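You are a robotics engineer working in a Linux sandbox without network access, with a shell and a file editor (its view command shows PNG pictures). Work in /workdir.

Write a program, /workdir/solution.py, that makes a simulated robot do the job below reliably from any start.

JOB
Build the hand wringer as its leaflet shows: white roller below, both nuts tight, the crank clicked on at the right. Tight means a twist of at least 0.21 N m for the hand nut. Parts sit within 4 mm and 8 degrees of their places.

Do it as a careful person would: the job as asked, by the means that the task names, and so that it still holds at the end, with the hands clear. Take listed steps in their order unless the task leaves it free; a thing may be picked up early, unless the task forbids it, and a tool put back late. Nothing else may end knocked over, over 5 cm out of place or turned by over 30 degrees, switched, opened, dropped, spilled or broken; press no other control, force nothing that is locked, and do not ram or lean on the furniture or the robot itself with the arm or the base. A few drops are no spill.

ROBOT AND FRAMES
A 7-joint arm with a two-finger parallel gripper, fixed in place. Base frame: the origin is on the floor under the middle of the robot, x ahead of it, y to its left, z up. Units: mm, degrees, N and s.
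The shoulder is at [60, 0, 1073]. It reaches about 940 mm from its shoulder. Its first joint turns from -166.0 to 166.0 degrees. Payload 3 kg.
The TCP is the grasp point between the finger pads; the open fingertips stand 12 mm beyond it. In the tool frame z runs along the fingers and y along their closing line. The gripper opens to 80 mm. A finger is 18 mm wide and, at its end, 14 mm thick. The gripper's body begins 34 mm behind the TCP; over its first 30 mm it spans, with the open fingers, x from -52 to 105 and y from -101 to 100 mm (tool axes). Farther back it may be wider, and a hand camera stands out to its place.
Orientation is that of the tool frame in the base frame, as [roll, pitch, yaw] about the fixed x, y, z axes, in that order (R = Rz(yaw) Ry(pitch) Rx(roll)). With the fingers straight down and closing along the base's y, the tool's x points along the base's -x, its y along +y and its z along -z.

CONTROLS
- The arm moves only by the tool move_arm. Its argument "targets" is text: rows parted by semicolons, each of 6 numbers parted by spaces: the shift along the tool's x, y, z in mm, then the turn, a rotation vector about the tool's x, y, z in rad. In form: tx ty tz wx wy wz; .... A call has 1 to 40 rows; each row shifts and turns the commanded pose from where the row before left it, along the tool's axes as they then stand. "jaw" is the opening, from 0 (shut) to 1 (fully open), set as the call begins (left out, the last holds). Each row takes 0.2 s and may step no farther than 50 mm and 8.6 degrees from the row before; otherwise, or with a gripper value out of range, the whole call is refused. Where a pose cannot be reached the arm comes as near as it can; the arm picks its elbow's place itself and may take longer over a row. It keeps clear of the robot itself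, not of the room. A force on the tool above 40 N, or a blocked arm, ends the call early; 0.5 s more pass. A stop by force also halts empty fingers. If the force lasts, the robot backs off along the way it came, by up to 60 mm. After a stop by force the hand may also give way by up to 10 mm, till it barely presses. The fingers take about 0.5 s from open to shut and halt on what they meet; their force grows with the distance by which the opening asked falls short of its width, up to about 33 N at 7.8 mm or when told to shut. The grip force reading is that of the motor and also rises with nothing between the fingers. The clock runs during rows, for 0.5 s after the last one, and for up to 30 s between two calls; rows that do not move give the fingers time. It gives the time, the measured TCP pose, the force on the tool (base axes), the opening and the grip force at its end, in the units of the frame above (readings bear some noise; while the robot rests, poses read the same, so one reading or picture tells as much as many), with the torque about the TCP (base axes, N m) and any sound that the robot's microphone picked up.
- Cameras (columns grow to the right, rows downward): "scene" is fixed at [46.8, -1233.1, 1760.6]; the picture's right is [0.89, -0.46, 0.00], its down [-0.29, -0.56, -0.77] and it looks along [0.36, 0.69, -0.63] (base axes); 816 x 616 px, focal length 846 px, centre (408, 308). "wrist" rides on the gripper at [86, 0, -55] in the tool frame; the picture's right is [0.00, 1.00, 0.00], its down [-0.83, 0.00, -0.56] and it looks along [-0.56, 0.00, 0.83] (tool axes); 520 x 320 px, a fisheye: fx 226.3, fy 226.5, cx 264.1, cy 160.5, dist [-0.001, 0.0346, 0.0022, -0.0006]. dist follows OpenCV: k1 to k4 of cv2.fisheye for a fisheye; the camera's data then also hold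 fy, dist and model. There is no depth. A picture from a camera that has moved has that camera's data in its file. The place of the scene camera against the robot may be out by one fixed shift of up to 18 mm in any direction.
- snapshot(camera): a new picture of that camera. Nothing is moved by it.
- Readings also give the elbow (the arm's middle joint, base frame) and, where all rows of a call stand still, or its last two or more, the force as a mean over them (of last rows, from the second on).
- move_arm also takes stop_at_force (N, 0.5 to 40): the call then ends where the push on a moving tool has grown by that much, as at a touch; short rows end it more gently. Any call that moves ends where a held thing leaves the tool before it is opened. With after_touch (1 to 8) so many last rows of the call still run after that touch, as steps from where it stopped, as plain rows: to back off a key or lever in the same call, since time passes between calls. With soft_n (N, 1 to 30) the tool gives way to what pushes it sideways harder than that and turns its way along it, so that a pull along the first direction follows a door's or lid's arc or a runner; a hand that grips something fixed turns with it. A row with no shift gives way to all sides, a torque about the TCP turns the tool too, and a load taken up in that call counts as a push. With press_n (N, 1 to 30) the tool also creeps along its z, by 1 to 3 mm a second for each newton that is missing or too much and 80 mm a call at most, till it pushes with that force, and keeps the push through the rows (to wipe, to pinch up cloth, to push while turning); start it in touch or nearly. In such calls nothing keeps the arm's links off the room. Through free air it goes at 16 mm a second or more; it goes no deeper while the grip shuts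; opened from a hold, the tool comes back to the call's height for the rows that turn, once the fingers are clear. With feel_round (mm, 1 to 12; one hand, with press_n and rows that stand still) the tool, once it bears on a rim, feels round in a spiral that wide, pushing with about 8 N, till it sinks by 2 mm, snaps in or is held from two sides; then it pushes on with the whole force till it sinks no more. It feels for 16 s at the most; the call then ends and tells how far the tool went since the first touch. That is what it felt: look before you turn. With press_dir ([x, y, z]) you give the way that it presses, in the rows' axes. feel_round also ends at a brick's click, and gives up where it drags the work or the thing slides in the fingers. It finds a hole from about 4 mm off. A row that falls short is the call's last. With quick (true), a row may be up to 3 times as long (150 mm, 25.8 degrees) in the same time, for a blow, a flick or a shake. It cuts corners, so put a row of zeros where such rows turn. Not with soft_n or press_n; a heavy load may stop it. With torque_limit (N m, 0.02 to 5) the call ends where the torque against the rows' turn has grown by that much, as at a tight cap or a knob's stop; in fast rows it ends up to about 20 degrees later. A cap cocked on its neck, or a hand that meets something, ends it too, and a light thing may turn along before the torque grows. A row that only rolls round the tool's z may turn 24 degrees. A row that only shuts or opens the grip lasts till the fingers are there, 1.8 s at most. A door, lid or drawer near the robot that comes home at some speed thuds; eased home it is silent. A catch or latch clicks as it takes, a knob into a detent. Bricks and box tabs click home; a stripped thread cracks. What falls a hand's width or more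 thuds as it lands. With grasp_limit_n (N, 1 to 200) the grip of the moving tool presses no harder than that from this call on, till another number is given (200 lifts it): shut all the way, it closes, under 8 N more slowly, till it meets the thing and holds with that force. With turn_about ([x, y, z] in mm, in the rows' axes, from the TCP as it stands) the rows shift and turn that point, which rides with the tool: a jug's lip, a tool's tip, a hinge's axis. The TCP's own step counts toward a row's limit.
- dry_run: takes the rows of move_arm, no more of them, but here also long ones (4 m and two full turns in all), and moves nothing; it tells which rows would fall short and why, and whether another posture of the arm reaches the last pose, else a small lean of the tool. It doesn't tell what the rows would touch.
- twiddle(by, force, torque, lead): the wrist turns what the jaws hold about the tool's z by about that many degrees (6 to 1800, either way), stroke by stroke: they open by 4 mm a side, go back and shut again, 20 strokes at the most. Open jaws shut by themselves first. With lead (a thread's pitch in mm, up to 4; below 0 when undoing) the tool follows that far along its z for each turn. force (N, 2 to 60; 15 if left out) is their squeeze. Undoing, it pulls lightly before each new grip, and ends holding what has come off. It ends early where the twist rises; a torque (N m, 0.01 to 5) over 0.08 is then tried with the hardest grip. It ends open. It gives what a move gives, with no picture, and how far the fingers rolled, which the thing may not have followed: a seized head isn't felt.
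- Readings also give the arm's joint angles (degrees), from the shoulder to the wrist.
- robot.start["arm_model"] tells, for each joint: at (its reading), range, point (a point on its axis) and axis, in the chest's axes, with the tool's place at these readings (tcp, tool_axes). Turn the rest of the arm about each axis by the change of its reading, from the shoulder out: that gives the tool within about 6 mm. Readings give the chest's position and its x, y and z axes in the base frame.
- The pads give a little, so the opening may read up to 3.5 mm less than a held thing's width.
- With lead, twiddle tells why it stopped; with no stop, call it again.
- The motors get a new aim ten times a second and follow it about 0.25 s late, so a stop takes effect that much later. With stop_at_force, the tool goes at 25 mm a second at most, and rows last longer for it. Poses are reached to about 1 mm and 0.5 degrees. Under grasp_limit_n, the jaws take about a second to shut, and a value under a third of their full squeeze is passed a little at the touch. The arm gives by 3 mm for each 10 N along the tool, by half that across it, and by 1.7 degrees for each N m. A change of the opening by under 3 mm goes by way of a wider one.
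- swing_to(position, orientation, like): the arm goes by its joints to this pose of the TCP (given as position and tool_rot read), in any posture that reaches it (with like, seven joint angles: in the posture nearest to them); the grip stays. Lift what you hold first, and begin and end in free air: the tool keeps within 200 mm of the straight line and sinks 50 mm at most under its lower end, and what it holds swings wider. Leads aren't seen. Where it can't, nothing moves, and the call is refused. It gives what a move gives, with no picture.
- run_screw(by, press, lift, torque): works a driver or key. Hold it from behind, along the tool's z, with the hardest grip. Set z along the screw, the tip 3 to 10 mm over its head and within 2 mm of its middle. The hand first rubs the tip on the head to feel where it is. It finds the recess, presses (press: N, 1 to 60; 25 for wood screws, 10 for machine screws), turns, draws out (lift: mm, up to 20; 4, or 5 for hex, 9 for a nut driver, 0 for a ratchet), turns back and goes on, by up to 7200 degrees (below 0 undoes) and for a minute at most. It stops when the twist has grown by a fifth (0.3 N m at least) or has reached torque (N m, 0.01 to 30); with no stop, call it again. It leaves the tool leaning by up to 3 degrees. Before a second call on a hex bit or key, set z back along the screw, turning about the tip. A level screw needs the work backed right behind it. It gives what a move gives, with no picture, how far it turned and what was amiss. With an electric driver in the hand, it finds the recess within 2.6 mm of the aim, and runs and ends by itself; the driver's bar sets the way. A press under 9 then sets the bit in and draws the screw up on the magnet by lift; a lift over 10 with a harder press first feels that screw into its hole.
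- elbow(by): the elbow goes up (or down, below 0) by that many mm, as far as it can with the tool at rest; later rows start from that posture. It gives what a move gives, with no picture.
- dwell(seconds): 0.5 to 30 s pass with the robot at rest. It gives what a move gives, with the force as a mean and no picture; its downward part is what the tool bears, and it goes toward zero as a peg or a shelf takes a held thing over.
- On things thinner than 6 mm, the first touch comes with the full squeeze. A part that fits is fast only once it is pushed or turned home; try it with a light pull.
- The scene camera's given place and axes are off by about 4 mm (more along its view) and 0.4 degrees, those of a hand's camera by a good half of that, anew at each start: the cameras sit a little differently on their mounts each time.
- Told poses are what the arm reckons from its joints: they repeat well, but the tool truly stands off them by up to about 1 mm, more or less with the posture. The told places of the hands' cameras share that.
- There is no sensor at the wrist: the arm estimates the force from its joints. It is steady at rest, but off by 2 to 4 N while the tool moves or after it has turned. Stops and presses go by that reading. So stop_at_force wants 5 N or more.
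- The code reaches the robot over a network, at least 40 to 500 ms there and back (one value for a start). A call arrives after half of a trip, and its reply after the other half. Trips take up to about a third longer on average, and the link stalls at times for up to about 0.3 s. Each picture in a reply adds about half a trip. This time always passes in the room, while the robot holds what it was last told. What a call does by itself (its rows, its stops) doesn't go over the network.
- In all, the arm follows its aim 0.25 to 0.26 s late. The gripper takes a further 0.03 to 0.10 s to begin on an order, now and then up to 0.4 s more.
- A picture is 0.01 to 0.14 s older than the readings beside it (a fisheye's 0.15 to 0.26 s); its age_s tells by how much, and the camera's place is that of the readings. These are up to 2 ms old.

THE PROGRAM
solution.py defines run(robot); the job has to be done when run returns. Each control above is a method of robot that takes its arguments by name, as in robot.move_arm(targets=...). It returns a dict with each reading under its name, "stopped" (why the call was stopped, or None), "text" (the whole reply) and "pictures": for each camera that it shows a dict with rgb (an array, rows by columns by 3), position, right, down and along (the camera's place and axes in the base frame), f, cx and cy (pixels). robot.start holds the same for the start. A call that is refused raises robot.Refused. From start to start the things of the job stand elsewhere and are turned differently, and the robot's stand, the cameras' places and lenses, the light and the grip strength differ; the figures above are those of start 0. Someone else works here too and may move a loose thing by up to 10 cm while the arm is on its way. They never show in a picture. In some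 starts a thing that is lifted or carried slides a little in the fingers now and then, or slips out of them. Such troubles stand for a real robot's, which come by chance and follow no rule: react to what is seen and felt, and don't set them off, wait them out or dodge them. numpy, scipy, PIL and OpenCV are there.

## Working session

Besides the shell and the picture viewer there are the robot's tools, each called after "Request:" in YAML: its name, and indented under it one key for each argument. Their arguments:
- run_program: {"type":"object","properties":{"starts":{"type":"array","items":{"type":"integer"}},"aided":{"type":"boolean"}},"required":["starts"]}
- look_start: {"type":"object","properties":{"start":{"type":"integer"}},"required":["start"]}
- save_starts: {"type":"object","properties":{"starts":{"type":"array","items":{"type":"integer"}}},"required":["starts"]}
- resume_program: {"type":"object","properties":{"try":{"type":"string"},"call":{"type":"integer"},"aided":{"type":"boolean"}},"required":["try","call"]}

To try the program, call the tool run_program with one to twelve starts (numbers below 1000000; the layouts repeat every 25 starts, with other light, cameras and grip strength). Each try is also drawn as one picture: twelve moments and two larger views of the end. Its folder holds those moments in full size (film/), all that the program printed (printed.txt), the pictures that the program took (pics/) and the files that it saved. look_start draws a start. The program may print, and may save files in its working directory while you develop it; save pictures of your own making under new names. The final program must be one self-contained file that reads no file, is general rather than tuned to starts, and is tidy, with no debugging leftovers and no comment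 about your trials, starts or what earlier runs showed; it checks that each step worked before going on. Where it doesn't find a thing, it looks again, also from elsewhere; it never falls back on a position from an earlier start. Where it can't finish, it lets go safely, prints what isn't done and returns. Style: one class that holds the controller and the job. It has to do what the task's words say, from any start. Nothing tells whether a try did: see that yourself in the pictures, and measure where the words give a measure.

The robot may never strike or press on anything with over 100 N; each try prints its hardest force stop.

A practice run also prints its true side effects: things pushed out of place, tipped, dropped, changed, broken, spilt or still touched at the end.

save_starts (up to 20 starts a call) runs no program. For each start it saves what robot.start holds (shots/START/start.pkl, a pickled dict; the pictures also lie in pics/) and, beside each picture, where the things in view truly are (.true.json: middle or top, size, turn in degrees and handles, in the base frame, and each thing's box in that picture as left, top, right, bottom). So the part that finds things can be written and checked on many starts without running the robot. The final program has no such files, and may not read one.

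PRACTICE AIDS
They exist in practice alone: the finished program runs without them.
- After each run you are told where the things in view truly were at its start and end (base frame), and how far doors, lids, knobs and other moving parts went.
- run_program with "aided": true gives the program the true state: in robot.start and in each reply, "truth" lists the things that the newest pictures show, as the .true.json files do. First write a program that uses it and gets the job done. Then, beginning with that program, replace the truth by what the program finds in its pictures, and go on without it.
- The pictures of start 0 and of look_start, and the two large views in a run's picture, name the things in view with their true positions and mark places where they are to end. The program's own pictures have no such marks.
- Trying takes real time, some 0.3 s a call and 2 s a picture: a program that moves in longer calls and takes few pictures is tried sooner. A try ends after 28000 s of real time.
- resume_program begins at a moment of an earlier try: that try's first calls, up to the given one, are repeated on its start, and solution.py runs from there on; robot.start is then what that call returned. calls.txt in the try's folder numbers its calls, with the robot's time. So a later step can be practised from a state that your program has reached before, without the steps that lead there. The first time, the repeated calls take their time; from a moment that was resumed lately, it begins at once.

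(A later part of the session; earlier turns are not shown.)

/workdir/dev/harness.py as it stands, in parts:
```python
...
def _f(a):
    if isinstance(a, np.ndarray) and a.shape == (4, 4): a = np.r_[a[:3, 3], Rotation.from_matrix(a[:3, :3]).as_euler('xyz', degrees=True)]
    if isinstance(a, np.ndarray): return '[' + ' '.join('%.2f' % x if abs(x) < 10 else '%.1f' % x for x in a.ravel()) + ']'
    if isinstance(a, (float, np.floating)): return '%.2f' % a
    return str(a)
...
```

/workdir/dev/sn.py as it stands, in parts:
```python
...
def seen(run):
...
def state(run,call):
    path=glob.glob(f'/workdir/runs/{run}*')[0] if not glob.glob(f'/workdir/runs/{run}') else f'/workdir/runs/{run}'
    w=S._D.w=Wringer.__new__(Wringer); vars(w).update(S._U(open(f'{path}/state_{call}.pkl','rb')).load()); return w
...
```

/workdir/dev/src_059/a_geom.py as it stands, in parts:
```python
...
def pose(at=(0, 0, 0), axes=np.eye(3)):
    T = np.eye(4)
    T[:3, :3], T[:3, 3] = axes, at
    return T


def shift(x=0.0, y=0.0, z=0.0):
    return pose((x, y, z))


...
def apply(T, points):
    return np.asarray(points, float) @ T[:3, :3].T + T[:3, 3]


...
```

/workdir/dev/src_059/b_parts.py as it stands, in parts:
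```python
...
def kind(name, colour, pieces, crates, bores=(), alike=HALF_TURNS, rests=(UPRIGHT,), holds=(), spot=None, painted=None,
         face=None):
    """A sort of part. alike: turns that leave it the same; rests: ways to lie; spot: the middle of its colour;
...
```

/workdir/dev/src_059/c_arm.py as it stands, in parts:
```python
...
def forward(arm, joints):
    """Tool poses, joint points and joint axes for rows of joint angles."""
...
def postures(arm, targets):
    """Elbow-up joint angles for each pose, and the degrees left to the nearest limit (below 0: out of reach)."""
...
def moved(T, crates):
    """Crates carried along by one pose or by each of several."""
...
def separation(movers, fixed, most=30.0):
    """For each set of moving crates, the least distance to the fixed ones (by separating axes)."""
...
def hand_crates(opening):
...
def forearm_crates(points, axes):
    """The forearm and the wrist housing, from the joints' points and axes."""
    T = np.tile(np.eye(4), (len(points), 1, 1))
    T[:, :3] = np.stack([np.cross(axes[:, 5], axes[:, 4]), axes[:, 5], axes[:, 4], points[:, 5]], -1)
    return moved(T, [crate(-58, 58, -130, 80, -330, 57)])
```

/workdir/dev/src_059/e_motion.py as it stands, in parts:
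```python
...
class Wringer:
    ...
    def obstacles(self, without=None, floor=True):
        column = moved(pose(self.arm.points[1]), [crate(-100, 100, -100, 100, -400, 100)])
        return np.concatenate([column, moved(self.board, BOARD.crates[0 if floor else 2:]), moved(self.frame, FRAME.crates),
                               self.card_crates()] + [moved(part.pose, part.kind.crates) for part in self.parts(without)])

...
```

```bash
cd /workdir && cat dev/ask.py dev/sn.py; ls runs/059_start536/state* runs/059_start528/state* | tail -50 | tr '\n' ' '; grep -n "def ground" -A8 src/*.py; grep -n "def slant" -A8 src/*.py
```

```text
from sn import *
import time,re
from multiprocessing import Pool
def known_of(w):
    known = [(FRAME.body, w.frame), (BOARD.body, w.board), (CARD.body, w.card)][:2 + (w.card is not None)]
    return known+[(p.kind.body, p.pose) for p in w.parts()]
def cases(run):
    L=open(f'/workdir/runs/{run}/log.txt').read().split('\n'); out=[]
    for i,l in enumerate(L):
        if l.startswith('DROP'):
            name=re.match(r'DROP ([a-z ]+) \[',l).group(1); sort=next(s.kind for s in LEAFLET if s.name==name)
            m=[x for x in L[i:i+6] if 'MARK dropped' in x]
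            if m: out.append((int(m[0].split()[4]),sort.name,any('TROUBLE TEST' in x for x in L[i:i+6])))
    return out
def job(run):
    try: D=seen(run)
    except Exception as e: return []
    res=[]
    for call,name,far in cases(run):
        if not far: continue
        sort=S._KINDS[name]; w=state(run,call); w.held=None
        idx=[i for i,p in enumerate(D.pics) if p['call']>call][:2]
        if len(idx)<2: continue
        views=[D.view(i) for i in idx]
        near=np.r_[w.hints[name][-1][0][:2],w.board[2,3]]
        if not all(in_sight(v,near[None])[0] for v in views): continue
        ref=[T for what,k,T,ix in D.seen if k==name and what in('found',) and min(ix or [-1])>=idx[0] and max(ix)<=idx[1]]
        t=time.time(); r=leaning(sort,w.board,views,near,known_of(w),w.screens(near))
        e=min((gap(r.pose@s@pose(sort.middle),ref[0]@pose(sort.middle)) for s in sort.alike),key=lambda g:g[1]) if ref else (-1,-1)
        print(run,call,name,'%.0fs'%(time.time()-t),S._f(inv(w.frame)@r.pose),'%.2f'%r.score,'ref %.2f'%(rating(sort,ref[0],views,w.screens(near)) if ref else -1),'err %.0f %.0f'%e,flush=True)
        res.append([overlay(v,[(sort.body,r.pose)],apply(r.pose,sort.middle),sort.size.max()*1.25+55,150) for v in views])
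    return res
if __name__=='__main__':
    S.LOG=lambda *a:None
    runs=[p.split('/')[-1] for p in sorted(glob.glob('/workdir/runs/035_*')+glob.glob('/workdir/runs/054_*'))]
    with Pool(2) as p: R=p.map(job,runs,1)
    tiles([im for r in R for pair in r for im in pair],'sn',10)
import sys; sys.path.insert(0,'/workdir'); sys.path.insert(0,'/workdir/dev')
import solution as S
from solution import *
import pickle, glob, cam as C, warnings; warnings.simplefilter('ignore')
from off import overlay, show
S._D.log=sys.stdout
def seen(run):
    path=glob.glob(f'/workdir/runs/{run}*')[0] if not glob.glob(f'/workdir/runs/{run}') else f'/workdir/runs/{run}'
    D=Record(**pickle.load(open(path+'/seen.pkl','rb'))); D.path=path; D.cache={}
    def view(i):
        if i not in D.cache:
            p=D.pics[i]
            v=make_view(p['pic'],p['tool']@D.mount,p['tool'],p['width']) if p['tool'] is not None else make_view(p['pic'],p.get('eye',camera_pose(p['pic'])))
            if p['tool'] is not None:
                v.wood[1:]=D.wood[1:]; balance(v,D.board).wood[1:]=D.wood[1:]
            else: balance(v,D.board)
            v.index=i; D.cache[i]=v
        return D.cache[i]
    D.view=view
    return D
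def state(run,call):
    path=glob.glob(f'/workdir/runs/{run}*')[0] if not glob.glob(f'/workdir/runs/{run}') else f'/workdir/runs/{run}'
    w=S._D.w=Wringer.__new__(Wringer); vars(w).update(S._U(open(f'{path}/state_{call}.pkl','rb')).load()); return w
def tiles(ims,name,cols=4):
    h=max(i.shape[0] for i in ims); w=max(i.shape[1] for i in ims); rows=-(-len(ims)//cols)
    out=np.zeros((rows*h,min(cols,len(ims))*w,3),np.uint8)
    for k,i in enumerate(ims): out[k//cols*h:k//cols*h+i.shape[0],k%cols*w:k%cols*w+i.shape[1]]=i
    cv2.imwrite(f'/workdir/v/{name}.png',out[...,::-1])
if __name__=='__main__':
    D=seen(sys.argv[1]); ims=[]
    for a in sys.argv[2:]:
        if a[0]=='p': ims.append(D.pics[int(a[1:])]['pic']['rgb']); continue
        what,kind,T,idx=D.seen[int(a)]; k=S._KINDS[kind]
        for i in idx[-2:]: ims.append(overlay(D.view(i),[(k.body,T)],apply(T,k.middle),k.size.max()*1.25+35,300))
    tiles(ims,'sn',4 if ims[0].shape[1]<=320 else 2)
runs/059_start528/state_118.pkl runs/059_start528/state_123.pkl runs/059_start528/state_140.pkl runs/059_start528/state_164.pkl runs/059_start528/state_172.pkl runs/059_start528/state_193.pkl runs/059_start528/state_199.pkl runs/059_start528/state_221.pkl runs/059_start528/state_234.pkl runs/059_start528/state_248.pkl runs/059_start528/state_289.pkl runs/059_start528/state_294.pkl runs/059_start528/state_309.pkl runs/059_start528/state_38.pkl runs/059_start528/state_380.pkl runs/059_start528/state_52.pkl runs/059_start528/state_88.pkl runs/059_start528/state_96.pkl runs/059_start536/state_176.pkl runs/059_start536/state_184.pkl runs/059_start536/state_200.pkl runs/059_start536/state_226.pkl runs/059_start536/state_236.pkl runs/059_start536/state_309.pkl runs/059_start536/state_315.pkl runs/059_start536/state_336.pkl runs/059_start536/state_344.pkl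 runs/059_start536/state_369.pkl runs/059_start536/state_40.pkl runs/059_start536/state_408.pkl runs/059_start536/state_416.pkl runs/059_start536/state_456.pkl runs/059_start536/state_462.pkl runs/059_start536/state_482.pkl runs/059_start536/state_484.pkl runs/059_start536/state_507.pkl runs/059_start536/state_512.pkl runs/059_start536/state_532.pkl runs/059_start536/state_537.pkl runs/059_start536/state_557.pkl runs/059_start536/state_61.pkl runs/059_start536/state_619.pkl runs/059_start536/state_63.pkl runs/059_start536/state_630.pkl runs/059_start536/state_647.pkl runs/059_start536/state_762.pkl runs/059_start536/state_83.pkl src/d_search.py:74:def ground(points):
src/d_search.py-75-    """The height of the table, the board or the frame's deck under points (board's axes)."""
src/d_search.py-76-    x, y = np.abs(points[..., 0]), points[..., 1]
src/d_search.py-77-    return BOARD_THICK * (((x < 440) & (np.abs(y) < 165)) - 1.0) + DECK * ((x < 145) & (np.abs(y + BOARD_AT[1, 3]) < 65))
src/d_search.py-78-
src/d_search.py-79-
src/d_search.py-80-def overhead(sort, board, views):
src/d_search.py-81-    """The sort's colour, the edges and their strength as seen from straight above, at the height of such a part."""
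src/d_search.py-82-    level = ndimage.gaussian_filter(ground(PLAN), 20 if sort.long else 3)
src/c_arm.py:65:def slant(tools):
src/c_arm.py-66-    """What it costs that the fingers do not point straight down."""
src/c_arm.py-67-    return np.where(tools[..., 2, 2] < -0.3, 0.4 * np.degrees(np.arccos(np.clip(-tools[..., 2, 2], -1, 1))), np.inf)
src/c_arm.py-68-
src/c_arm.py-69-
src/c_arm.py-70-def leeway(arm, q):
src/c_arm.py-71-    return np.minimum(q - arm.low, arm.high - q).min(-1)
src/c_arm.py-72-
src/c_arm.py-73-
```

```bash
cd /workdir && ./lh 059_start546 'DROP|TROUBLE|#|plan|drag|other|blocked|truth' 200 | awk '/DROP right hand nut/{p=1} p' | grep -v "slide\|last view" | head -70
```

```text
DROP right hand nut [128.8 21.2 216.0 -0.14 0.01 0.12]
 #146 built hand nut [124.9 20.7 170.9 -0.02 0.01 23.8] score 0.01 pics [143]
  truth hand nut [-125.4 -21.5 180.5] 0 13.00 [915.0, 932.0]
 #147 frame frame [-0.04 -0.95 0.02 0.00 0.00 -0.00] score 0.36 L1128 pics [143, 144]
 #148 built hand nut [125.2 20.9 170.8 0.01 0.02 35.6] score 0.02 pics [143, 144]
  truth hand nut [-125.3 -20.6 180.5] 0 13.00 [915.0, 932.0]
 #149 frame frame [-0.05 0.44 0.03 0.00 0.00 0.10] score 0.35 L2035 pics [143, 144, 145]
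 #150 built hand nut [125.4 20.7 170.7 0.02 0.09 42.4] score 0.02 pics [143, 144, 145]
  truth hand nut [-125.3 -20.8 180.4] 0 13.00 [915.0, 932.0]
TROUBLE the right hand nut is not seen in its place
 #151 found hand nut [275.0 36.3 16.8 180.0 0.01 15.7] score 0.24 pics [147, 146]
 #152 kept hand nut [274.5 36.4 17.0 180.0 0.01 16.1] score 0.26 pics [148, 149]
plan 195.55 grip [-0.00 0.00 2.34 -0.00 -10.0 150.0] skew [0.00 0.00 0.00] open 40 direct False change 0.53 0.40
   c862 t1665 move_ stop_at_force=10 [274.2 39.9 41.4] F [-1.91 -1.06 -1.40] w 39.50 {'stopped': 'stopped in row 5: the arm was blocked (forearm on something outside)', 'hardest press of base, trunk o
TROUBLE the fingers met something on their way to the hand nut
 #153 kept hand nut [274.2 36.4 17.1 180.0 0.01 15.7] score 0.27 pics [150, 151]
plan 237.28 grip [-0.00 0.00 2.49 -0.00 -10.0 150.0] skew [0.00 0.00 0.00] open 40 direct False change 0.35 0.32
   c876 t1695 move_ stop_at_force=10 [273.3 39.0 41.4] F [-0.07 -0.78 -0.90] w 39.50 {'stopped': 'stopped in row 4: the arm was blocked (forearm on something outside)', 'hardest press of base, trunk o
TROUBLE the fingers met something on their way to the hand nut
 #154 kept hand nut [274.8 39.1 17.1 180.0 0.00 16.0] score 0.24 pics [152, 153]
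plan 278.35 grip [-0.00 0.00 2.66 -0.00 -10.0 150.0] skew [0.00 0.00 0.00] open 40 direct False change 2.81 0.26
   c889 t1724 move_ stop_at_force=10 [272.9 39.3 40.1] F [-1.70 0.99 -0.40] w 39.50 {'stopped': 'stopped in row 4: the arm was blocked (forearm on something outside)', 'hardest press of base, trunk or
TROUBLE the fingers met something on their way to the hand nut
 #155 kept hand nut [275.4 40.3 17.2 180.0 0.00 17.3] score 0.27 pics [154, 155]
 #156 gone crank [221.1 -38.2 -0.45 -0.01 -0.01 -10.2] score 0.04 pics [155]
plan 113.47 grip [-0.00 -0.00 2.60 0.00 -10.0 75.0] skew [0.00 0.00 0.00] open 50 direct False change 1.33 1.33
 #157 held hand nut [275.0 40.5 61.6 -179.2 -0.03 17.3] score 0.22 pics [156]
 #158 held hand nut [280.4 -162.5 56.5 -179.6 0.15 29.8] score 0.22 pics [157]
 #159 found crank [222.7 -46.5 10.8 86.0 3.50 -7.49] score 0.33 pics [158]
 #160 found hand nut [284.1 -164.8 -0.04 -0.01 0.01 29.7] score 0.29 pics [159]
 #161 kept hand nut [283.7 -165.5 -0.04 -0.01 0.01 29.0] score 0.17 pics [160, 161]
 #162 fresh hand nut [283.0 -163.7 17.5 180.0 0.01 89.2] score 0.22 pics [160, 161]
plan 0.29 grip [0.00 0.00 14.0 180.0 0.00 0.00] skew [0.00 0.00 0.00] open 50 direct True change 10.60 179.99
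 #163 kept hand nut [282.6 -164.0 16.9 -180.0 0.02 89.4] score 0.25 pics [160, 161, 162]
plan 150.35 grip [-0.00 -0.00 1.44 0.00 -30.0 30.0] skew [0.00 0.00 0.00] open 50 direct False change 0.76 0.19
 #164 held hand nut [284.4 -159.5 60.5 179.7 -1.07 89.4] score 0.25 pics [163]
 #165 held hand nut [323.0 -161.6 54.8 85.2 -60.0 124.1] score 0.31 pics [164]
 #166 found hand nut [341.0 -153.9 -0.02 -0.01 0.00 -0.66] score 0.27 pics [165]
 #167 kept hand nut [340.8 -154.9 -0.00 -0.01 0.00 -0.88] score 0.19 pics [166, 167]
 #168 fresh hand nut [340.4 -153.7 16.9 -180.0 -0.01 -120.4] score 0.27 pics [166, 167]
plan 0.02 grip [-0.00 0.00 14.0 180.0 0.00 0.00] skew [0.00 0.00 0.00] open 50 direct True change 11.13 180.00
 #169 kept hand nut [340.4 -153.8 16.9 -180.0 -0.03 -120.8] score 0.29 pics [166, 167, 168]
plan 150.96 grip [-0.00 0.00 0.84 -0.00 -30.0 -30.0] skew [0.00 0.00 0.00] open 50 direct False change 0.06 0.36
 #170 held hand nut [340.4 -157.6 60.9 -179.8 -0.46 -120.8] score 0.35 pics [169]
 #171 held hand nut [362.3 -165.1 50.4 -83.8 -59.9 -155.2] score 0.27 pics [170]
 #172 found hand nut [370.8 -183.8 0.01 -0.01 0.01 28.4] score 0.23 pics [171]
 #173 kept hand nut [371.4 -184.7 0.10 -0.01 0.00 26.2] score 0.18 pics [172, 173]
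 #174 fresh hand nut [370.8 -183.8 16.9 180.0 -0.01 -41.4] score 0.23 pics [172, 173]
plan 0.26 grip [0.00 0.00 14.0 180.0 0.00 0.00] skew [0.00 0.00 0.00] open 50 direct True change 11.15 180.00
 #175 kept hand nut [370.8 -183.7 16.9 180.0 -0.01 -39.8] score 0.25 pics [172, 173, 174]
plan 150.85 grip [-0.00 -0.00 0.82 0.00 -30.0 30.0] skew [0.00 0.00 0.00] open 50 direct False change 0.13 1.61
 #176 held hand nut [372.0 -188.2 60.2 179.6 -0.70 -39.9] score 0.30 pics [175]
 #177 held hand nut [362.0 -165.3 50.7 83.9 -59.8 35.5] score 0.29 pics [176]
 #178 found hand nut [373.5 -183.0 16.9 180.0 0.01 33.4] score 0.22 pics [177]
 #179 kept hand nut [374.7 -181.3 16.6 180.0 0.01 32.9] score 0.29 pics [178, 179]
plan 150.83 grip [-0.00 0.00 0.82 -0.00 -30.0 -30.0] skew [0.00 0.00 0.00] open 50 direct False change 2.11 0.54
 #180 held hand nut [376.8 -177.0 59.6 -179.7 -0.44 32.9] score 0.16 pics [180]
 #181 held hand nut [402.0 -160.6 50.4 -83.8 -59.6 -35.2] score 0.29 pics [181]
 #182 found hand nut [409.9 -140.8 16.9 180.0 0.01 32.6] score 0.26 pics [182]
 #183 kept hand nut [410.0 -141.6 17.2 180.0 0.02 33.1] score 0.29 pics [183, 184]
plan 150.98 grip [-0.00 -0.00 0.85 0.00 -30.0 -150.0] skew [0.00 0.00 0.00] open 50 direct False change 0.83 0.50
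 #184 held hand nut [404.9 -142.5 57.2 -173.2 12.1 33.6] score 0.28 pics [185]
 #185 held hand nut [403.5 -164.5 57.9 -130.8 52.4 25.5] score 0.25 pics [186]
 #186 found hand nut [401.9 -166.2 14.6 90.0 -0.01 -117.9] score 0.24 pics [188, 187]
 #187 kept hand nut [401.8 -165.9 14.5 90.0 -0.02 -117.6] score 0.19 pics [189, 190]
plan 44.85 grip [0.00 1.18 14.0 180.0 40.0 90.0] skew [0.00 0.00 0.00] open 50 direct False change 0.27 0.26
 #188 held hand nut [394.6 -162.4 56.0 89.8 0.05 -117.8] score 0.31 pics [191]
TROUBLE the hand nut slipped out of the fingers
 #189 found hand nut [394.3 -170.3 16.0 -91.0 -69.1 60.5] score 0.22 pics [192, 193]
 #190 kept hand nut [394.7 -169.5 15.8 -92.0 -66.9 61.9] score 0.18 pics [194, 195]
```

```bash
cd /workdir && grep -n "c86[0-2] \|c90[01] " runs/059_start546/log.txt | cut -c1-420; sed -n '855,864p' runs/059_start546/calls.txt | cut -c1-300; cd dev && export OMP_NUM_THREADS=1 OPENBLAS_NUM_THREADS=1 && python sn.py 059_start546 p149 p163 p164 p170; ls ../runs/059_start546/film
```

```text
1254:   c860 t1661 move_  [269.8 30.7 58.9] F [-0.78 2.05 0.60] w 39.50  
1258:   c862 t1665 move_ stop_at_force=10 [274.2 39.9 41.4] F [-1.91 -1.06 -1.40] w 39.50 {'stopped': 'stopped in row 5: the arm was blocked (forearm on something outside); the commanded pose is now the measured one', 'hardest press of base, trunk or arm so far': '44 N', 'stops so far': 1, 'stopped in row 5': 'the arm was blocked (forearm on something outside); the commanded pose is now the measured one'} 
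1307:   c901 t1753 move_ stop_at_force=10 [275.6 40.0 14.4] F [0.07 -2.19 2.50] w 49.60 {'hardest press of base, trunk or arm so far': '45 N', 'stops so far': 3} 
855 1652.9 s move_arm
856 1655.9 s move_arm
857 1657.4 s swing_to
858 1659.2 s move_arm
859 1660.2 s swing_to
860 1661.4 s move_arm
861 1662.0 s snapshot
862 1664.8 s move_arm
863 1666.2 s move_arm
864 1674.3 s move_arm
00_0s.png
01_54s.png
02_127s.png
03_204s.png
04_316s.png
05_488s.png
06_785s.png
07_967s.png
08_1192s.png
09_1472s.png
10_1826s.png
11_2212s.png
```

View /workdir/v/sn.png

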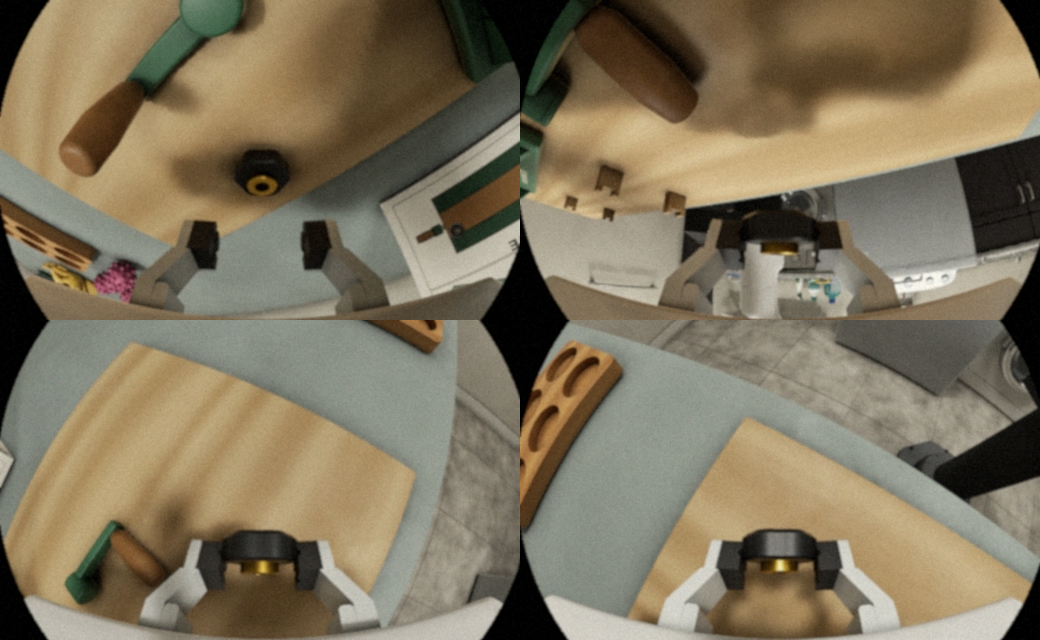

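```bash
cd /workdir/dev && export OMP_NUM_THREADS=1 OPENBLAS_NUM_THREADS=1 && cat > ask5.py <<'E'
from ask import *
def E(v): return pose(v[:3],Rotation.from_euler('xyz',v[3:],degrees=True).as_matrix())
w=state('059_start546',830); w.held=None; w.built.pop('right hand nut',None)
D=seen('059_start546')
T=D.pics[149]['tool']; print('tool',S._f(inv(w.frame)@T), 'shoulder',apply(inv(w.frame),w.arm.points[1]), 'card', w.card is not None and S._f(inv(w.frame)@w.card))
for p in w.loose: print(p.kind.name,S._f(inv(w.frame)@p.pose))
for d in (0,18,45):
    t=T@shift(z=d); q,sp=postures(w.arm,t); print(d,q,sp)
    f=forward(w.arm,q); print(apply(inv(w.frame),f[1][0]).round())
    mv=np.concatenate([moved(t[None],hand_crates(40)),forearm_crates(*f[1:])],1)[0]
    fx=w.obstacles(None,False)
    print([round(separation(m[None,None],fx,100)[0]) for m in mv])
print(D.pics[149].keys())
E
python ask5.py; python -c "
from PIL import Image
a=Image.open('/workdir/runs/059_start546/film/10_1826s.png');b=Image.open('/workdir/runs/059_start546/film/09_1472s.png')
c=Image.new('RGB',(1280,400));c.paste(b,(0,0));c.paste(a,(640,0));c.save('/workdir/v/two.png')"
```

```text
tool [269.6 30.2 59.1 179.9 9.79 -134.3] shoulder [ -86.65 -641.6   330.71] card [28.8 144.3 -7.72 -29.7 0.00 2.62]
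crank [220.7 -41.2 -0.29 -0.02 0.01 -7.33]
0 [[17.28 53.64  0.   79.54 -4.33 37.47 19.9 ]] [45.36]
[[ -87. -642.  331.]
 [ -87. -642.  331.]
 [  31. -416.  518.]
 [  54. -373.  452.]
 [ 210.  -75.  249.]
 [ 210.  -75.  249.]
 [ 258.   18.  158.]]
[70, 69, 68, 68, 40, 37, 34, 31, 31, 46, 39, 77, 34, 42, 21, 42, 4]
18 [[17.21 56.26  0.   77.56 -4.38 36.82 19.89]] [42.74]
[[ -87. -642.  331.]
 [ -87. -642.  331.]
 [  35. -409.  506.]
 [  57. -368.  438.]
 [ 212.  -72.  231.]
 [ 212.  -72.  231.]
 [ 260.   20.  140.]]
[70, 69, 68, 68, 43, 39, 34, 31, 18, 28, 42, 77, 34, 42, 21, 42, 2]
45 [[17.1  60.42  0.   74.09 -4.42 36.14 19.86]] [38.58]
[[ -87. -642.  331.]
 [ -87. -642.  331.]
 [  41. -398.  487.]
 [  60. -362.  415.]
 [ 215.  -69.  205.]
 [ 215.  -69.  205.]
 [ 263.   23.  113.]]
[71, 70, 68, 68, 46, 43, 37, 32, 18, 12, 20, 77, 25, 41, 24, 42, 2]
dict_keys(['pic', 'tool', 'width', 'call'])
```

View /workdir/v/two.png

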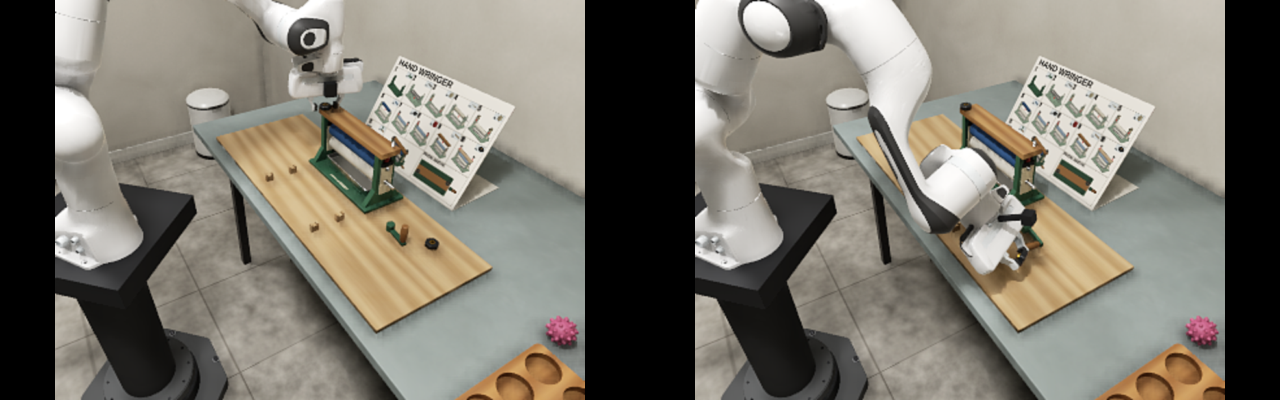

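```bash
cd /workdir/dev && export OMP_NUM_THREADS=1 OPENBLAS_NUM_THREADS=1 && python sn.py 059_start526 88 89 97 98 p85 2>&1 | tail -3; cd ..; ./lh 059_start526 'DROP|TROUBLE|MARK|#|plan|drag|last view' 150 | awk '/DROP right pressure/{p=1} p' | head -24
```

```text
DROP right pressure pad [-108.9 -76.2 215.8 -0.53 -0.60 49.9]
== MARK dropped call 369 cpu 118
TROUBLE TEST right pressure pad
 #82 found pressure pad [-133.1 -94.3 17.2 180.0 58.0 105.4] score 0.26 pics [77]
 #83 kept pressure pad [-133.0 -94.8 16.6 180.0 58.0 105.6] score 0.21 pics [78, 79]
   last view 0.07 truth off [-0.82 0.99 -0.56]
 #84 gone pressure pad [-133.1 -95.0 16.6 180.0 58.0 105.3] score 0.08 pics [79]
plan 129.86 grip [-11.0 -0.00 4.00 0.00 -60.0 180.0] skew [0.00 0.00 0.00] open 54 direct False change 0.84 0.20
 #85 found pressure pad [-132.9 -94.3 17.2 180.0 58.0 105.5] score 0.28 pics [80]
 #86 kept pressure pad [-133.2 -94.6 16.8 179.9 58.0 105.3] score 0.21 pics [81, 82]
   last view 0.08 truth off [-0.60 0.74 -0.78]
 #87 gone pressure pad [-133.3 -94.7 16.8 179.9 58.0 105.6] score 0.08 pics [82]
plan 129.85 grip [-11.0 0.00 4.00 -0.00 -60.0 180.0] skew [0.00 0.00 0.00] open 54 direct False change 0.58 0.14
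 #88 found pressure pad [-133.0 -94.3 17.2 180.0 58.0 104.8] score 0.30 pics [83]
 #89 kept pressure pad [-132.9 -94.6 16.7 180.0 58.0 105.2] score 0.20 pics [84, 85]
   last view 0.07 truth off [-0.92 0.81 -0.66]
 #90 gone pressure pad [-133.0 -94.8 16.7 180.0 58.0 105.3] score 0.08 pics [85]
plan 129.87 grip [-11.0 0.00 4.00 0.00 -60.0 180.0] skew [0.00 0.00 0.00] open 54 direct False change 0.65 0.41
 #91 found buffer [-275.4 -178.3 -0.06 0.02 0.00 -0.59] score 0.51 pics [96, 97]
 #92 found buffer [-459.1 -181.0 -12.1 0.02 -0.00 -0.14] score 0.40 pics [97, 96]
 #93 found crank [255.6 -139.2 0.29 -0.01 0.02 -57.6] score 0.48 pics [93, 94]
 #94 found hand nut [283.0 -35.7 0.45 0.01 -0.02 46.2] score 0.43 pics [93, 94]
 #95 found hand nut [217.6 58.7 0.34 0.02 -0.00 13.0] score 0.35 pics [93]
 #96 found top beam [402.0 -10.6 0.19 0.01 0.01 71.8] score 0.41 pics [94, 93]
```

View /workdir/v/sn.png

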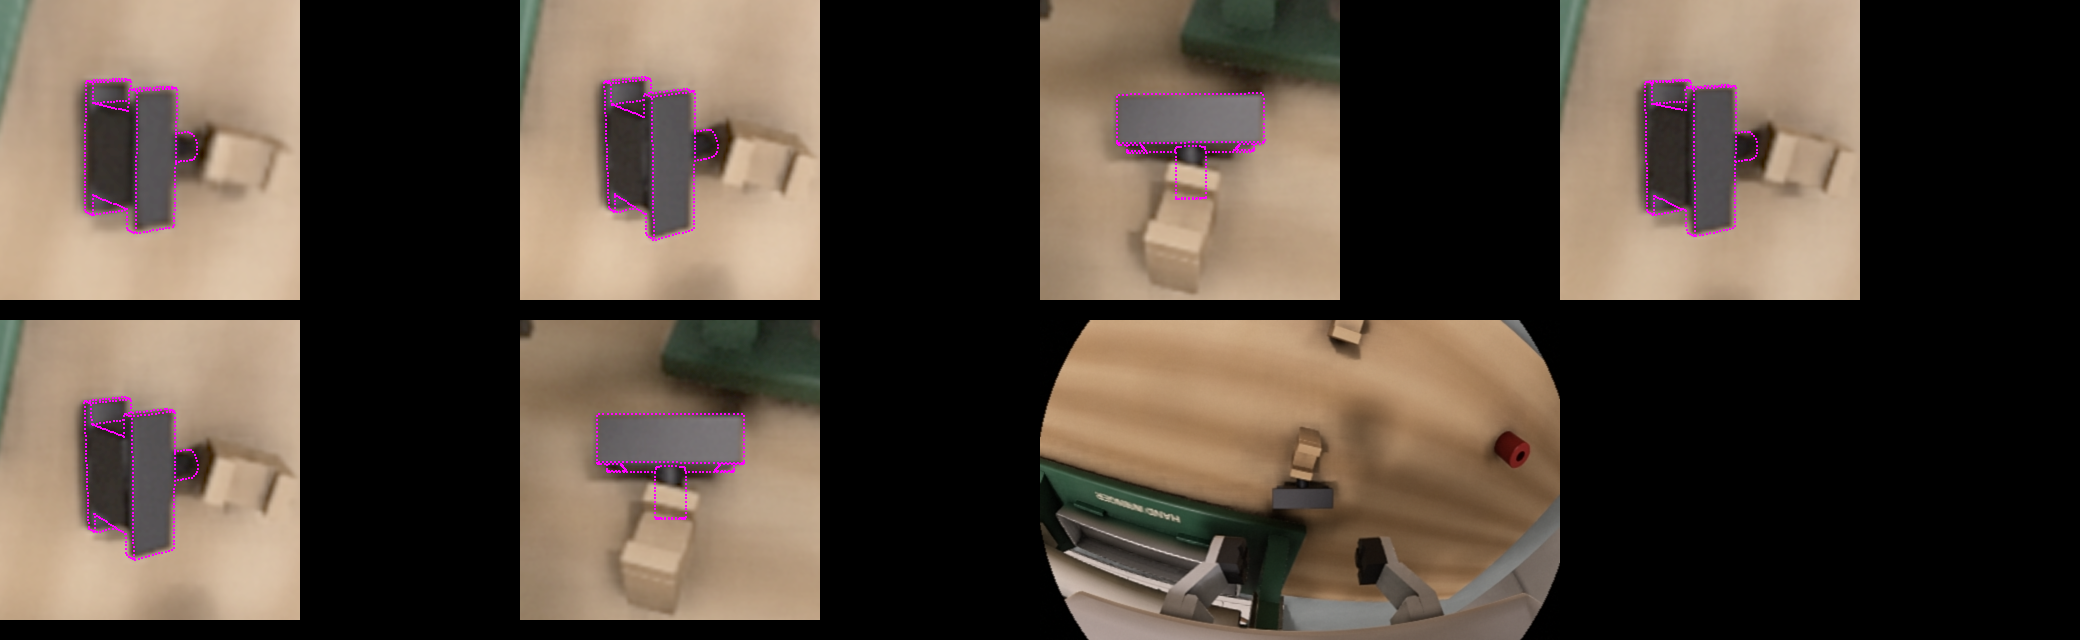

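```bash
cd /workdir && cat src/d_vision.py | sed -n 1,207p
```

```text
from b_parts import *  # BUILD


# ---------------------------------------------------------------- pictures

def camera_pose(picture):
    return rigid(pose(picture["position"], np.column_stack([picture[k] for k in ("right", "down", "along")])))


def hand_screen(width):
    """What the hand hides from its own camera."""
    half = width / 2
    finger = np.array([(half + 2, -7), (half + 5, -36), (half + 30, -36), (half + 30, -25), (half + 19, -7)])
    return hull([box(-23, 23, -107, 107, -60, -31.5)]
                + [box(-10.5, 10.5, s * (half - 0.7), s * (half + 17), -8, 13.5) for s in SIDES]
                + [prism((finger * (s, 1))[::s], -13, 13, axis=0) for s in SIDES])


def grain(image, faint):
    """The direction of the edges as cosine and sine of the double angle, fading for faint edges."""
    du, dv = (cv2.Sobel(image, -1, *order) / 8 for order in ((1, 0), (0, 1)))
    uu, uv, vv = (du * du).sum(2), (du * dv).sum(2), (dv * dv).sum(2)
    return np.dstack([uu - vv, 2 * uv]) / (uu + vv + faint ** 2)[..., None]


def make_view(picture, eye, tool=None, width=80.0):
    """A picture made ready for use: linear light, colour tones and edges."""
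    rgb = picture["rgb"].astype(np.float32)
    smooth = cv2.GaussianBlur(rgb, (0, 0), 0.8)
    red, green, blue = np.log(smooth + 8).transpose(2, 0, 1)
    return Record(eye=eye, tool=tool, width=width, focal=np.array([picture["f"], picture.get("fy", picture["f"])]),
                  rgb=picture["rgb"],  # DEV
                  centre=np.array([picture["cx"], picture["cy"]]) - 0.5, size=np.array(rgb.shape[1::-1]),
                  fisheye=picture["dist"] if picture.get("model") == "fisheye" else None,
                  screens=[] if tool is None else [(hand_screen(width), tool)],
                  light=cv2.GaussianBlur((rgb / 255) ** 2.2, (0, 0), 0.6),
                  tones=np.dstack([green, red - green + 0.6 * (blue - green), blue - green]),
                  wood=np.array([np.median(green), 0.0, -0.25]), masks={}, grain=grain(np.log(smooth + 25), 0.04),
                  coarse_grain=grain(cv2.GaussianBlur(np.log(smooth + 25), (0, 0), 1.5), 0.025))


def project(view, points):
    q = (points - view.eye[:3, 3]) @ view.eye[:3, :3]
    if view.fisheye is None:
        return view.centre + view.focal * q[..., :2] / np.maximum(q[..., 2:], 1)
    r = np.hypot(q[..., 0], q[..., 1]) + 1e-9
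    t = np.arctan2(r, q[..., 2])
    return view.centre + view.focal * q[..., :2] * (t * np.polyval([*view.fisheye[::-1], 1], t * t) / r)[..., None]


def sample(image, pixels, how=cv2.INTER_LINEAR):
    pixels = np.asarray(pixels, np.float32)
    values = cv2.remap(image, pixels.reshape(-1, pixels.shape[-2], 2), None, how)
    return values.reshape(pixels.shape[:-1] + image.shape[2:])


def in_sight(view, points, screens=()):
    """Which points are in the picture and hidden neither by the hand nor by the screens (solid, pose)."""
    pixels = project(view, points)
    seen = ((pixels > 3) & (pixels < view.size - 4)).all(1)
    if view.fisheye is not None:
        seen &= np.linalg.norm(pixels - view.centre, axis=1) < view.size[0] / 2 - 8
    for body, T in (*view.screens, *screens):
        back = inv(T)
        eye, local = apply(back, view.eye[:3, 3]), apply(back, points[seen])
        seen[seen] = ~blocked(body, eye, local, 1 - 1.5 / np.linalg.norm(local - eye, axis=1))
    return seen


def balance(view, board):
    """Takes the wood of the board as the measure of the picture's colours."""
    points = apply(board, np.mgrid[-430:431:10, -155:156:10, 0:1].reshape(3, -1).T)
    points = points[in_sight(view, points)]
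    if len(points) > 30:
        tones = sample(view.tones, project(view, points))
        tones = tones[np.abs(tones[:, 1] - view.wood[1]) < 0.15]
        if len(tones) > 20:
            view.wood = np.median(tones[tones[:, 2] < np.percentile(tones[:, 2], 25) + 0.12], axis=0)
            view.masks.clear()
    return view


def coloured(view, colour):
    """How well each pixel has the colour, from 0 to 1."""
    if colour not in view.masks:
        low, high = (np.transpose(colour) + view.wood).astype(np.float32)
        within = np.minimum(view.tones - low, high - view.tones) / np.float32([0.3, 0.03, 0.06])
        view.masks[colour] = np.clip(within + 0.5, 0, 1).prod(2)
    return view.masks[colour]


# ---------------------------------------------------------------- fitting a model's edges

def outline(body, T, view, screens=()):
    """The model's visible edge points: their places, pixels, normals in the picture, and which are on a contour."""
    eye = apply(inv(T), view.eye[:3, 3])
    toward = eye - body.points
    front1, front2 = (toward * body.n1).sum(1) > 0, (toward * body.n2).sum(1) > 0
    i = np.flatnonzero(np.where(body.smooth, front1 != front2, front1 | front2))
    i = i[~blocked(body, eye, body.points[i], 1 - 0.5 / np.linalg.norm(toward[i], axis=1))]
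    i = i[in_sight(view, apply(T, body.points[i]), screens)]
    points = apply(T, body.points[i])
    pixels = project(view, points)
    along = project(view, points + 0.1 * body.tangents[i] @ T[:3, :3].T) - pixels
    return Record(points=points, pixels=pixels, normals=unit(along[:, ::-1] * (1, -1)),
                  lengths=10 * np.linalg.norm(along, axis=1) * body.lengths[i],
                  contour=(front1 != front2)[i] | body.rim[i])


def slopes(view, points):
    """Pixels per mm along each axis: points x 3 x 2."""
    return (project(view, points[:, None] + 0.1 * np.eye(3)) - project(view, points)[:, None]) * 10


def edge_offsets(body, T, view, reach, screens=()):
    """Looks for the picture's edge within reach pixels of each edge point.
    Rows: the point, the offset's gradient, the offset and its weight."""
    line = outline(body, T, view, screens)
    if len(line.points) < 3:
        return np.zeros((0, 8))
    steps = np.arange(-reach - 1, reach + 1.01, 0.5)
    across = line.pixels[:, None] + steps[:, None] * line.normals[:, None]
    aside = (line.normals[:, ::-1] * (1, -1))[:, None]
    profile = np.maximum(sum(sample(view.light, across + k * aside, cv2.INTER_CUBIC) for k in (-1, 0, 1)) / 3, 0)
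    rise, contrast = (np.linalg.norm(p[:, 2:] - p[:, :-2], axis=2) for p in (profile, 255 * profile ** (1 / 2.2)))
    before, here, after, steps = rise[:, :-2], rise[:, 1:-1], rise[:, 2:], steps[2:-2]
    contrast = contrast[:, 1:-1] * ((here >= before) & (here > after))
    best = np.arange(len(here)), (contrast / (contrast + 25) * np.exp(-0.5 * (steps / (0.7 * reach)) ** 2)).argmax(1)
    offsets = (steps + np.clip(0.25 * (before - after) / np.minimum(before - 2 * here + after, -1e-6), -1, 1))[best]
    weights = contrast[best] ** 2 / (contrast[best] ** 2 + 8 ** 2) * np.minimum(line.lengths, 3) / 2
    return np.c_[line.points, (slopes(view, line.points) * line.normals[:, None]).sum(2), offsets, weights]


def levers(rows, about):
    """How the offsets change with a shift and a turn of the points, in the axes of a pose."""
    gradient = rows[:, 3:6]
    return np.c_[gradient @ about[:3, :3], np.cross(rows[:, :3] - about[:3, 3], gradient) @ about[:3, :3]]


def robust_step(J, rows, reach, spread, sofar):
    """Least squares that lets stray edges go. spread is how far each unknown may be from where it began."""
    step, offsets = np.zeros(len(spread)), rows[:, 6]
    for width in (0.6, 0.6, 0.4, 0.25, 0.25, 0.25):
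        weights = 0.3 * rows[:, 7] / (1 + ((offsets - J @ step) / (width * reach)) ** 2) ** 2
        step = np.linalg.solve((J.T * weights) @ J + np.diag(spread ** -2), J.T @ (weights * offsets) - sofar / spread ** 2)
    return step


def fit(body, T, views, spread, reaches=(4, 3, 2, 1.5), screens=(), about=None):
    """Moves a model onto the edges in the views. spread: mm and degrees, in the axes of the pose `about`."""
    about = pose(apply(T, body.corners.mean(0))) if about is None else about
    spread, moves = np.r_[spread[:3], np.radians(spread[3:])], np.zeros(6)
    within = inv(about) @ T
    for reach in reaches:
        pivot = about @ twist(moves)
        rows = np.concatenate([edge_offsets(body, pivot @ within, view, reach, screens) for view in views])
        moves += robust_step(levers(rows, pose(pivot[:3, 3], about[:3, :3])), rows, reach, spread, moves)
    return rigid(about @ twist(moves) @ within)


def calibrate(frame, mount, views):
    """Fits the frame and the camera's place on the hand together, with the finger pads as known marks.
    Gives how well they fit, and the two poses."""
    spread, moves = np.array([20, 20, 20, 0.002, 0.002, 0.2, 2, 2, 3, 0.005, 0.005, 0.005]), np.zeros(12)
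    half = views[0].width / 2
    pads = solid([box(-8.7, 8.7, s * (half + 1), s * (half + 9.5), -5, 9.55) for s in SIDES], spacing=1.0)
    for reach in (12, 10, 8, 6, 4, 3, 2, 1.5):
        all_rows, J = [], []
        for view in views:
            view.eye = view.tool @ mount @ twist(moves[6:])
            rows = edge_offsets(FRAME.body, frame @ twist(moves[:6]), view, reach)
            marks = edge_offsets(pads, view.tool, Record(**{**vars(view), "screens": []}), reach)
            x, y, z = apply(inv(view.tool), marks[:, :3]).T
            marks = marks[(np.abs(y) > half + 2) & ((x < 8.6) | (z > -4.9)) & (reach < 5)]
            marks[:, 7] *= 2 / len(views)
            all_rows += [rows, marks]
            J += [np.c_[levers(rows, frame), -levers(rows, view.eye)], np.c_[0 * marks[:, :6], -levers(marks, view.eye)]]
        moves += robust_step(np.concatenate(J), np.concatenate(all_rows), reach, spread, moves)
    frame = frame @ twist(moves[:6])
    return sharpness(FRAME, frame, views), frame, mount @ twist(moves[6:])


def likeness(sort, T, views, shifts=np.zeros((1, 3)), screens=(), rough=False):
    """How well the views show such a part at the pose (about 0 to 1), for each of several small shifts of it."""
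    total, count = np.zeros(len(shifts)), 30.0
    for view in views:
        line = outline(sort.sketch if rough else sort.body, T, view, screens)
        core = apply(T, sort.core[:20] if rough else sort.core)
        core = core[in_sight(view, core, screens)]
        if len(line.points) < 6 or len(core) < 3:
            continue
        shifted = lambda points: project(view, points) + np.tensordot(shifts, slopes(view, points), (1, 1))
        u, v = line.normals.T
        close = np.linalg.norm(view.eye[:3, 3] - core[0]) < 0.9 * view.focal[0]
        edges = sample(view.coarse_grain if rough and close else view.grain, shifted(line.points))
        agree = (edges * np.c_[u * u - v * v, 2 * u * v]).sum(2)
        weights = line.lengths * np.where(line.contour, 1.0, 0.4)
        colour = sample(coloured(view, sort.colour), shifted(core)).mean(1)
        total += (np.maximum(agree, 0) ** (2 if rough else 3) @ weights) * np.minimum(0.3 + colour, 1)
        count += weights.sum()
    return total / count


def sharpness(sort, T, views, screens=()):
    """The share of the model's edges that the views show within a pixel of their place."""
    rows = np.concatenate([edge_offsets(sort.body, T, view, 2, screens) for view in views])
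    return rows[:, 7] @ np.exp(-0.5 * (rows[:, 6] / 0.7) ** 2) / (rows[:, 7].sum() + 10)
```

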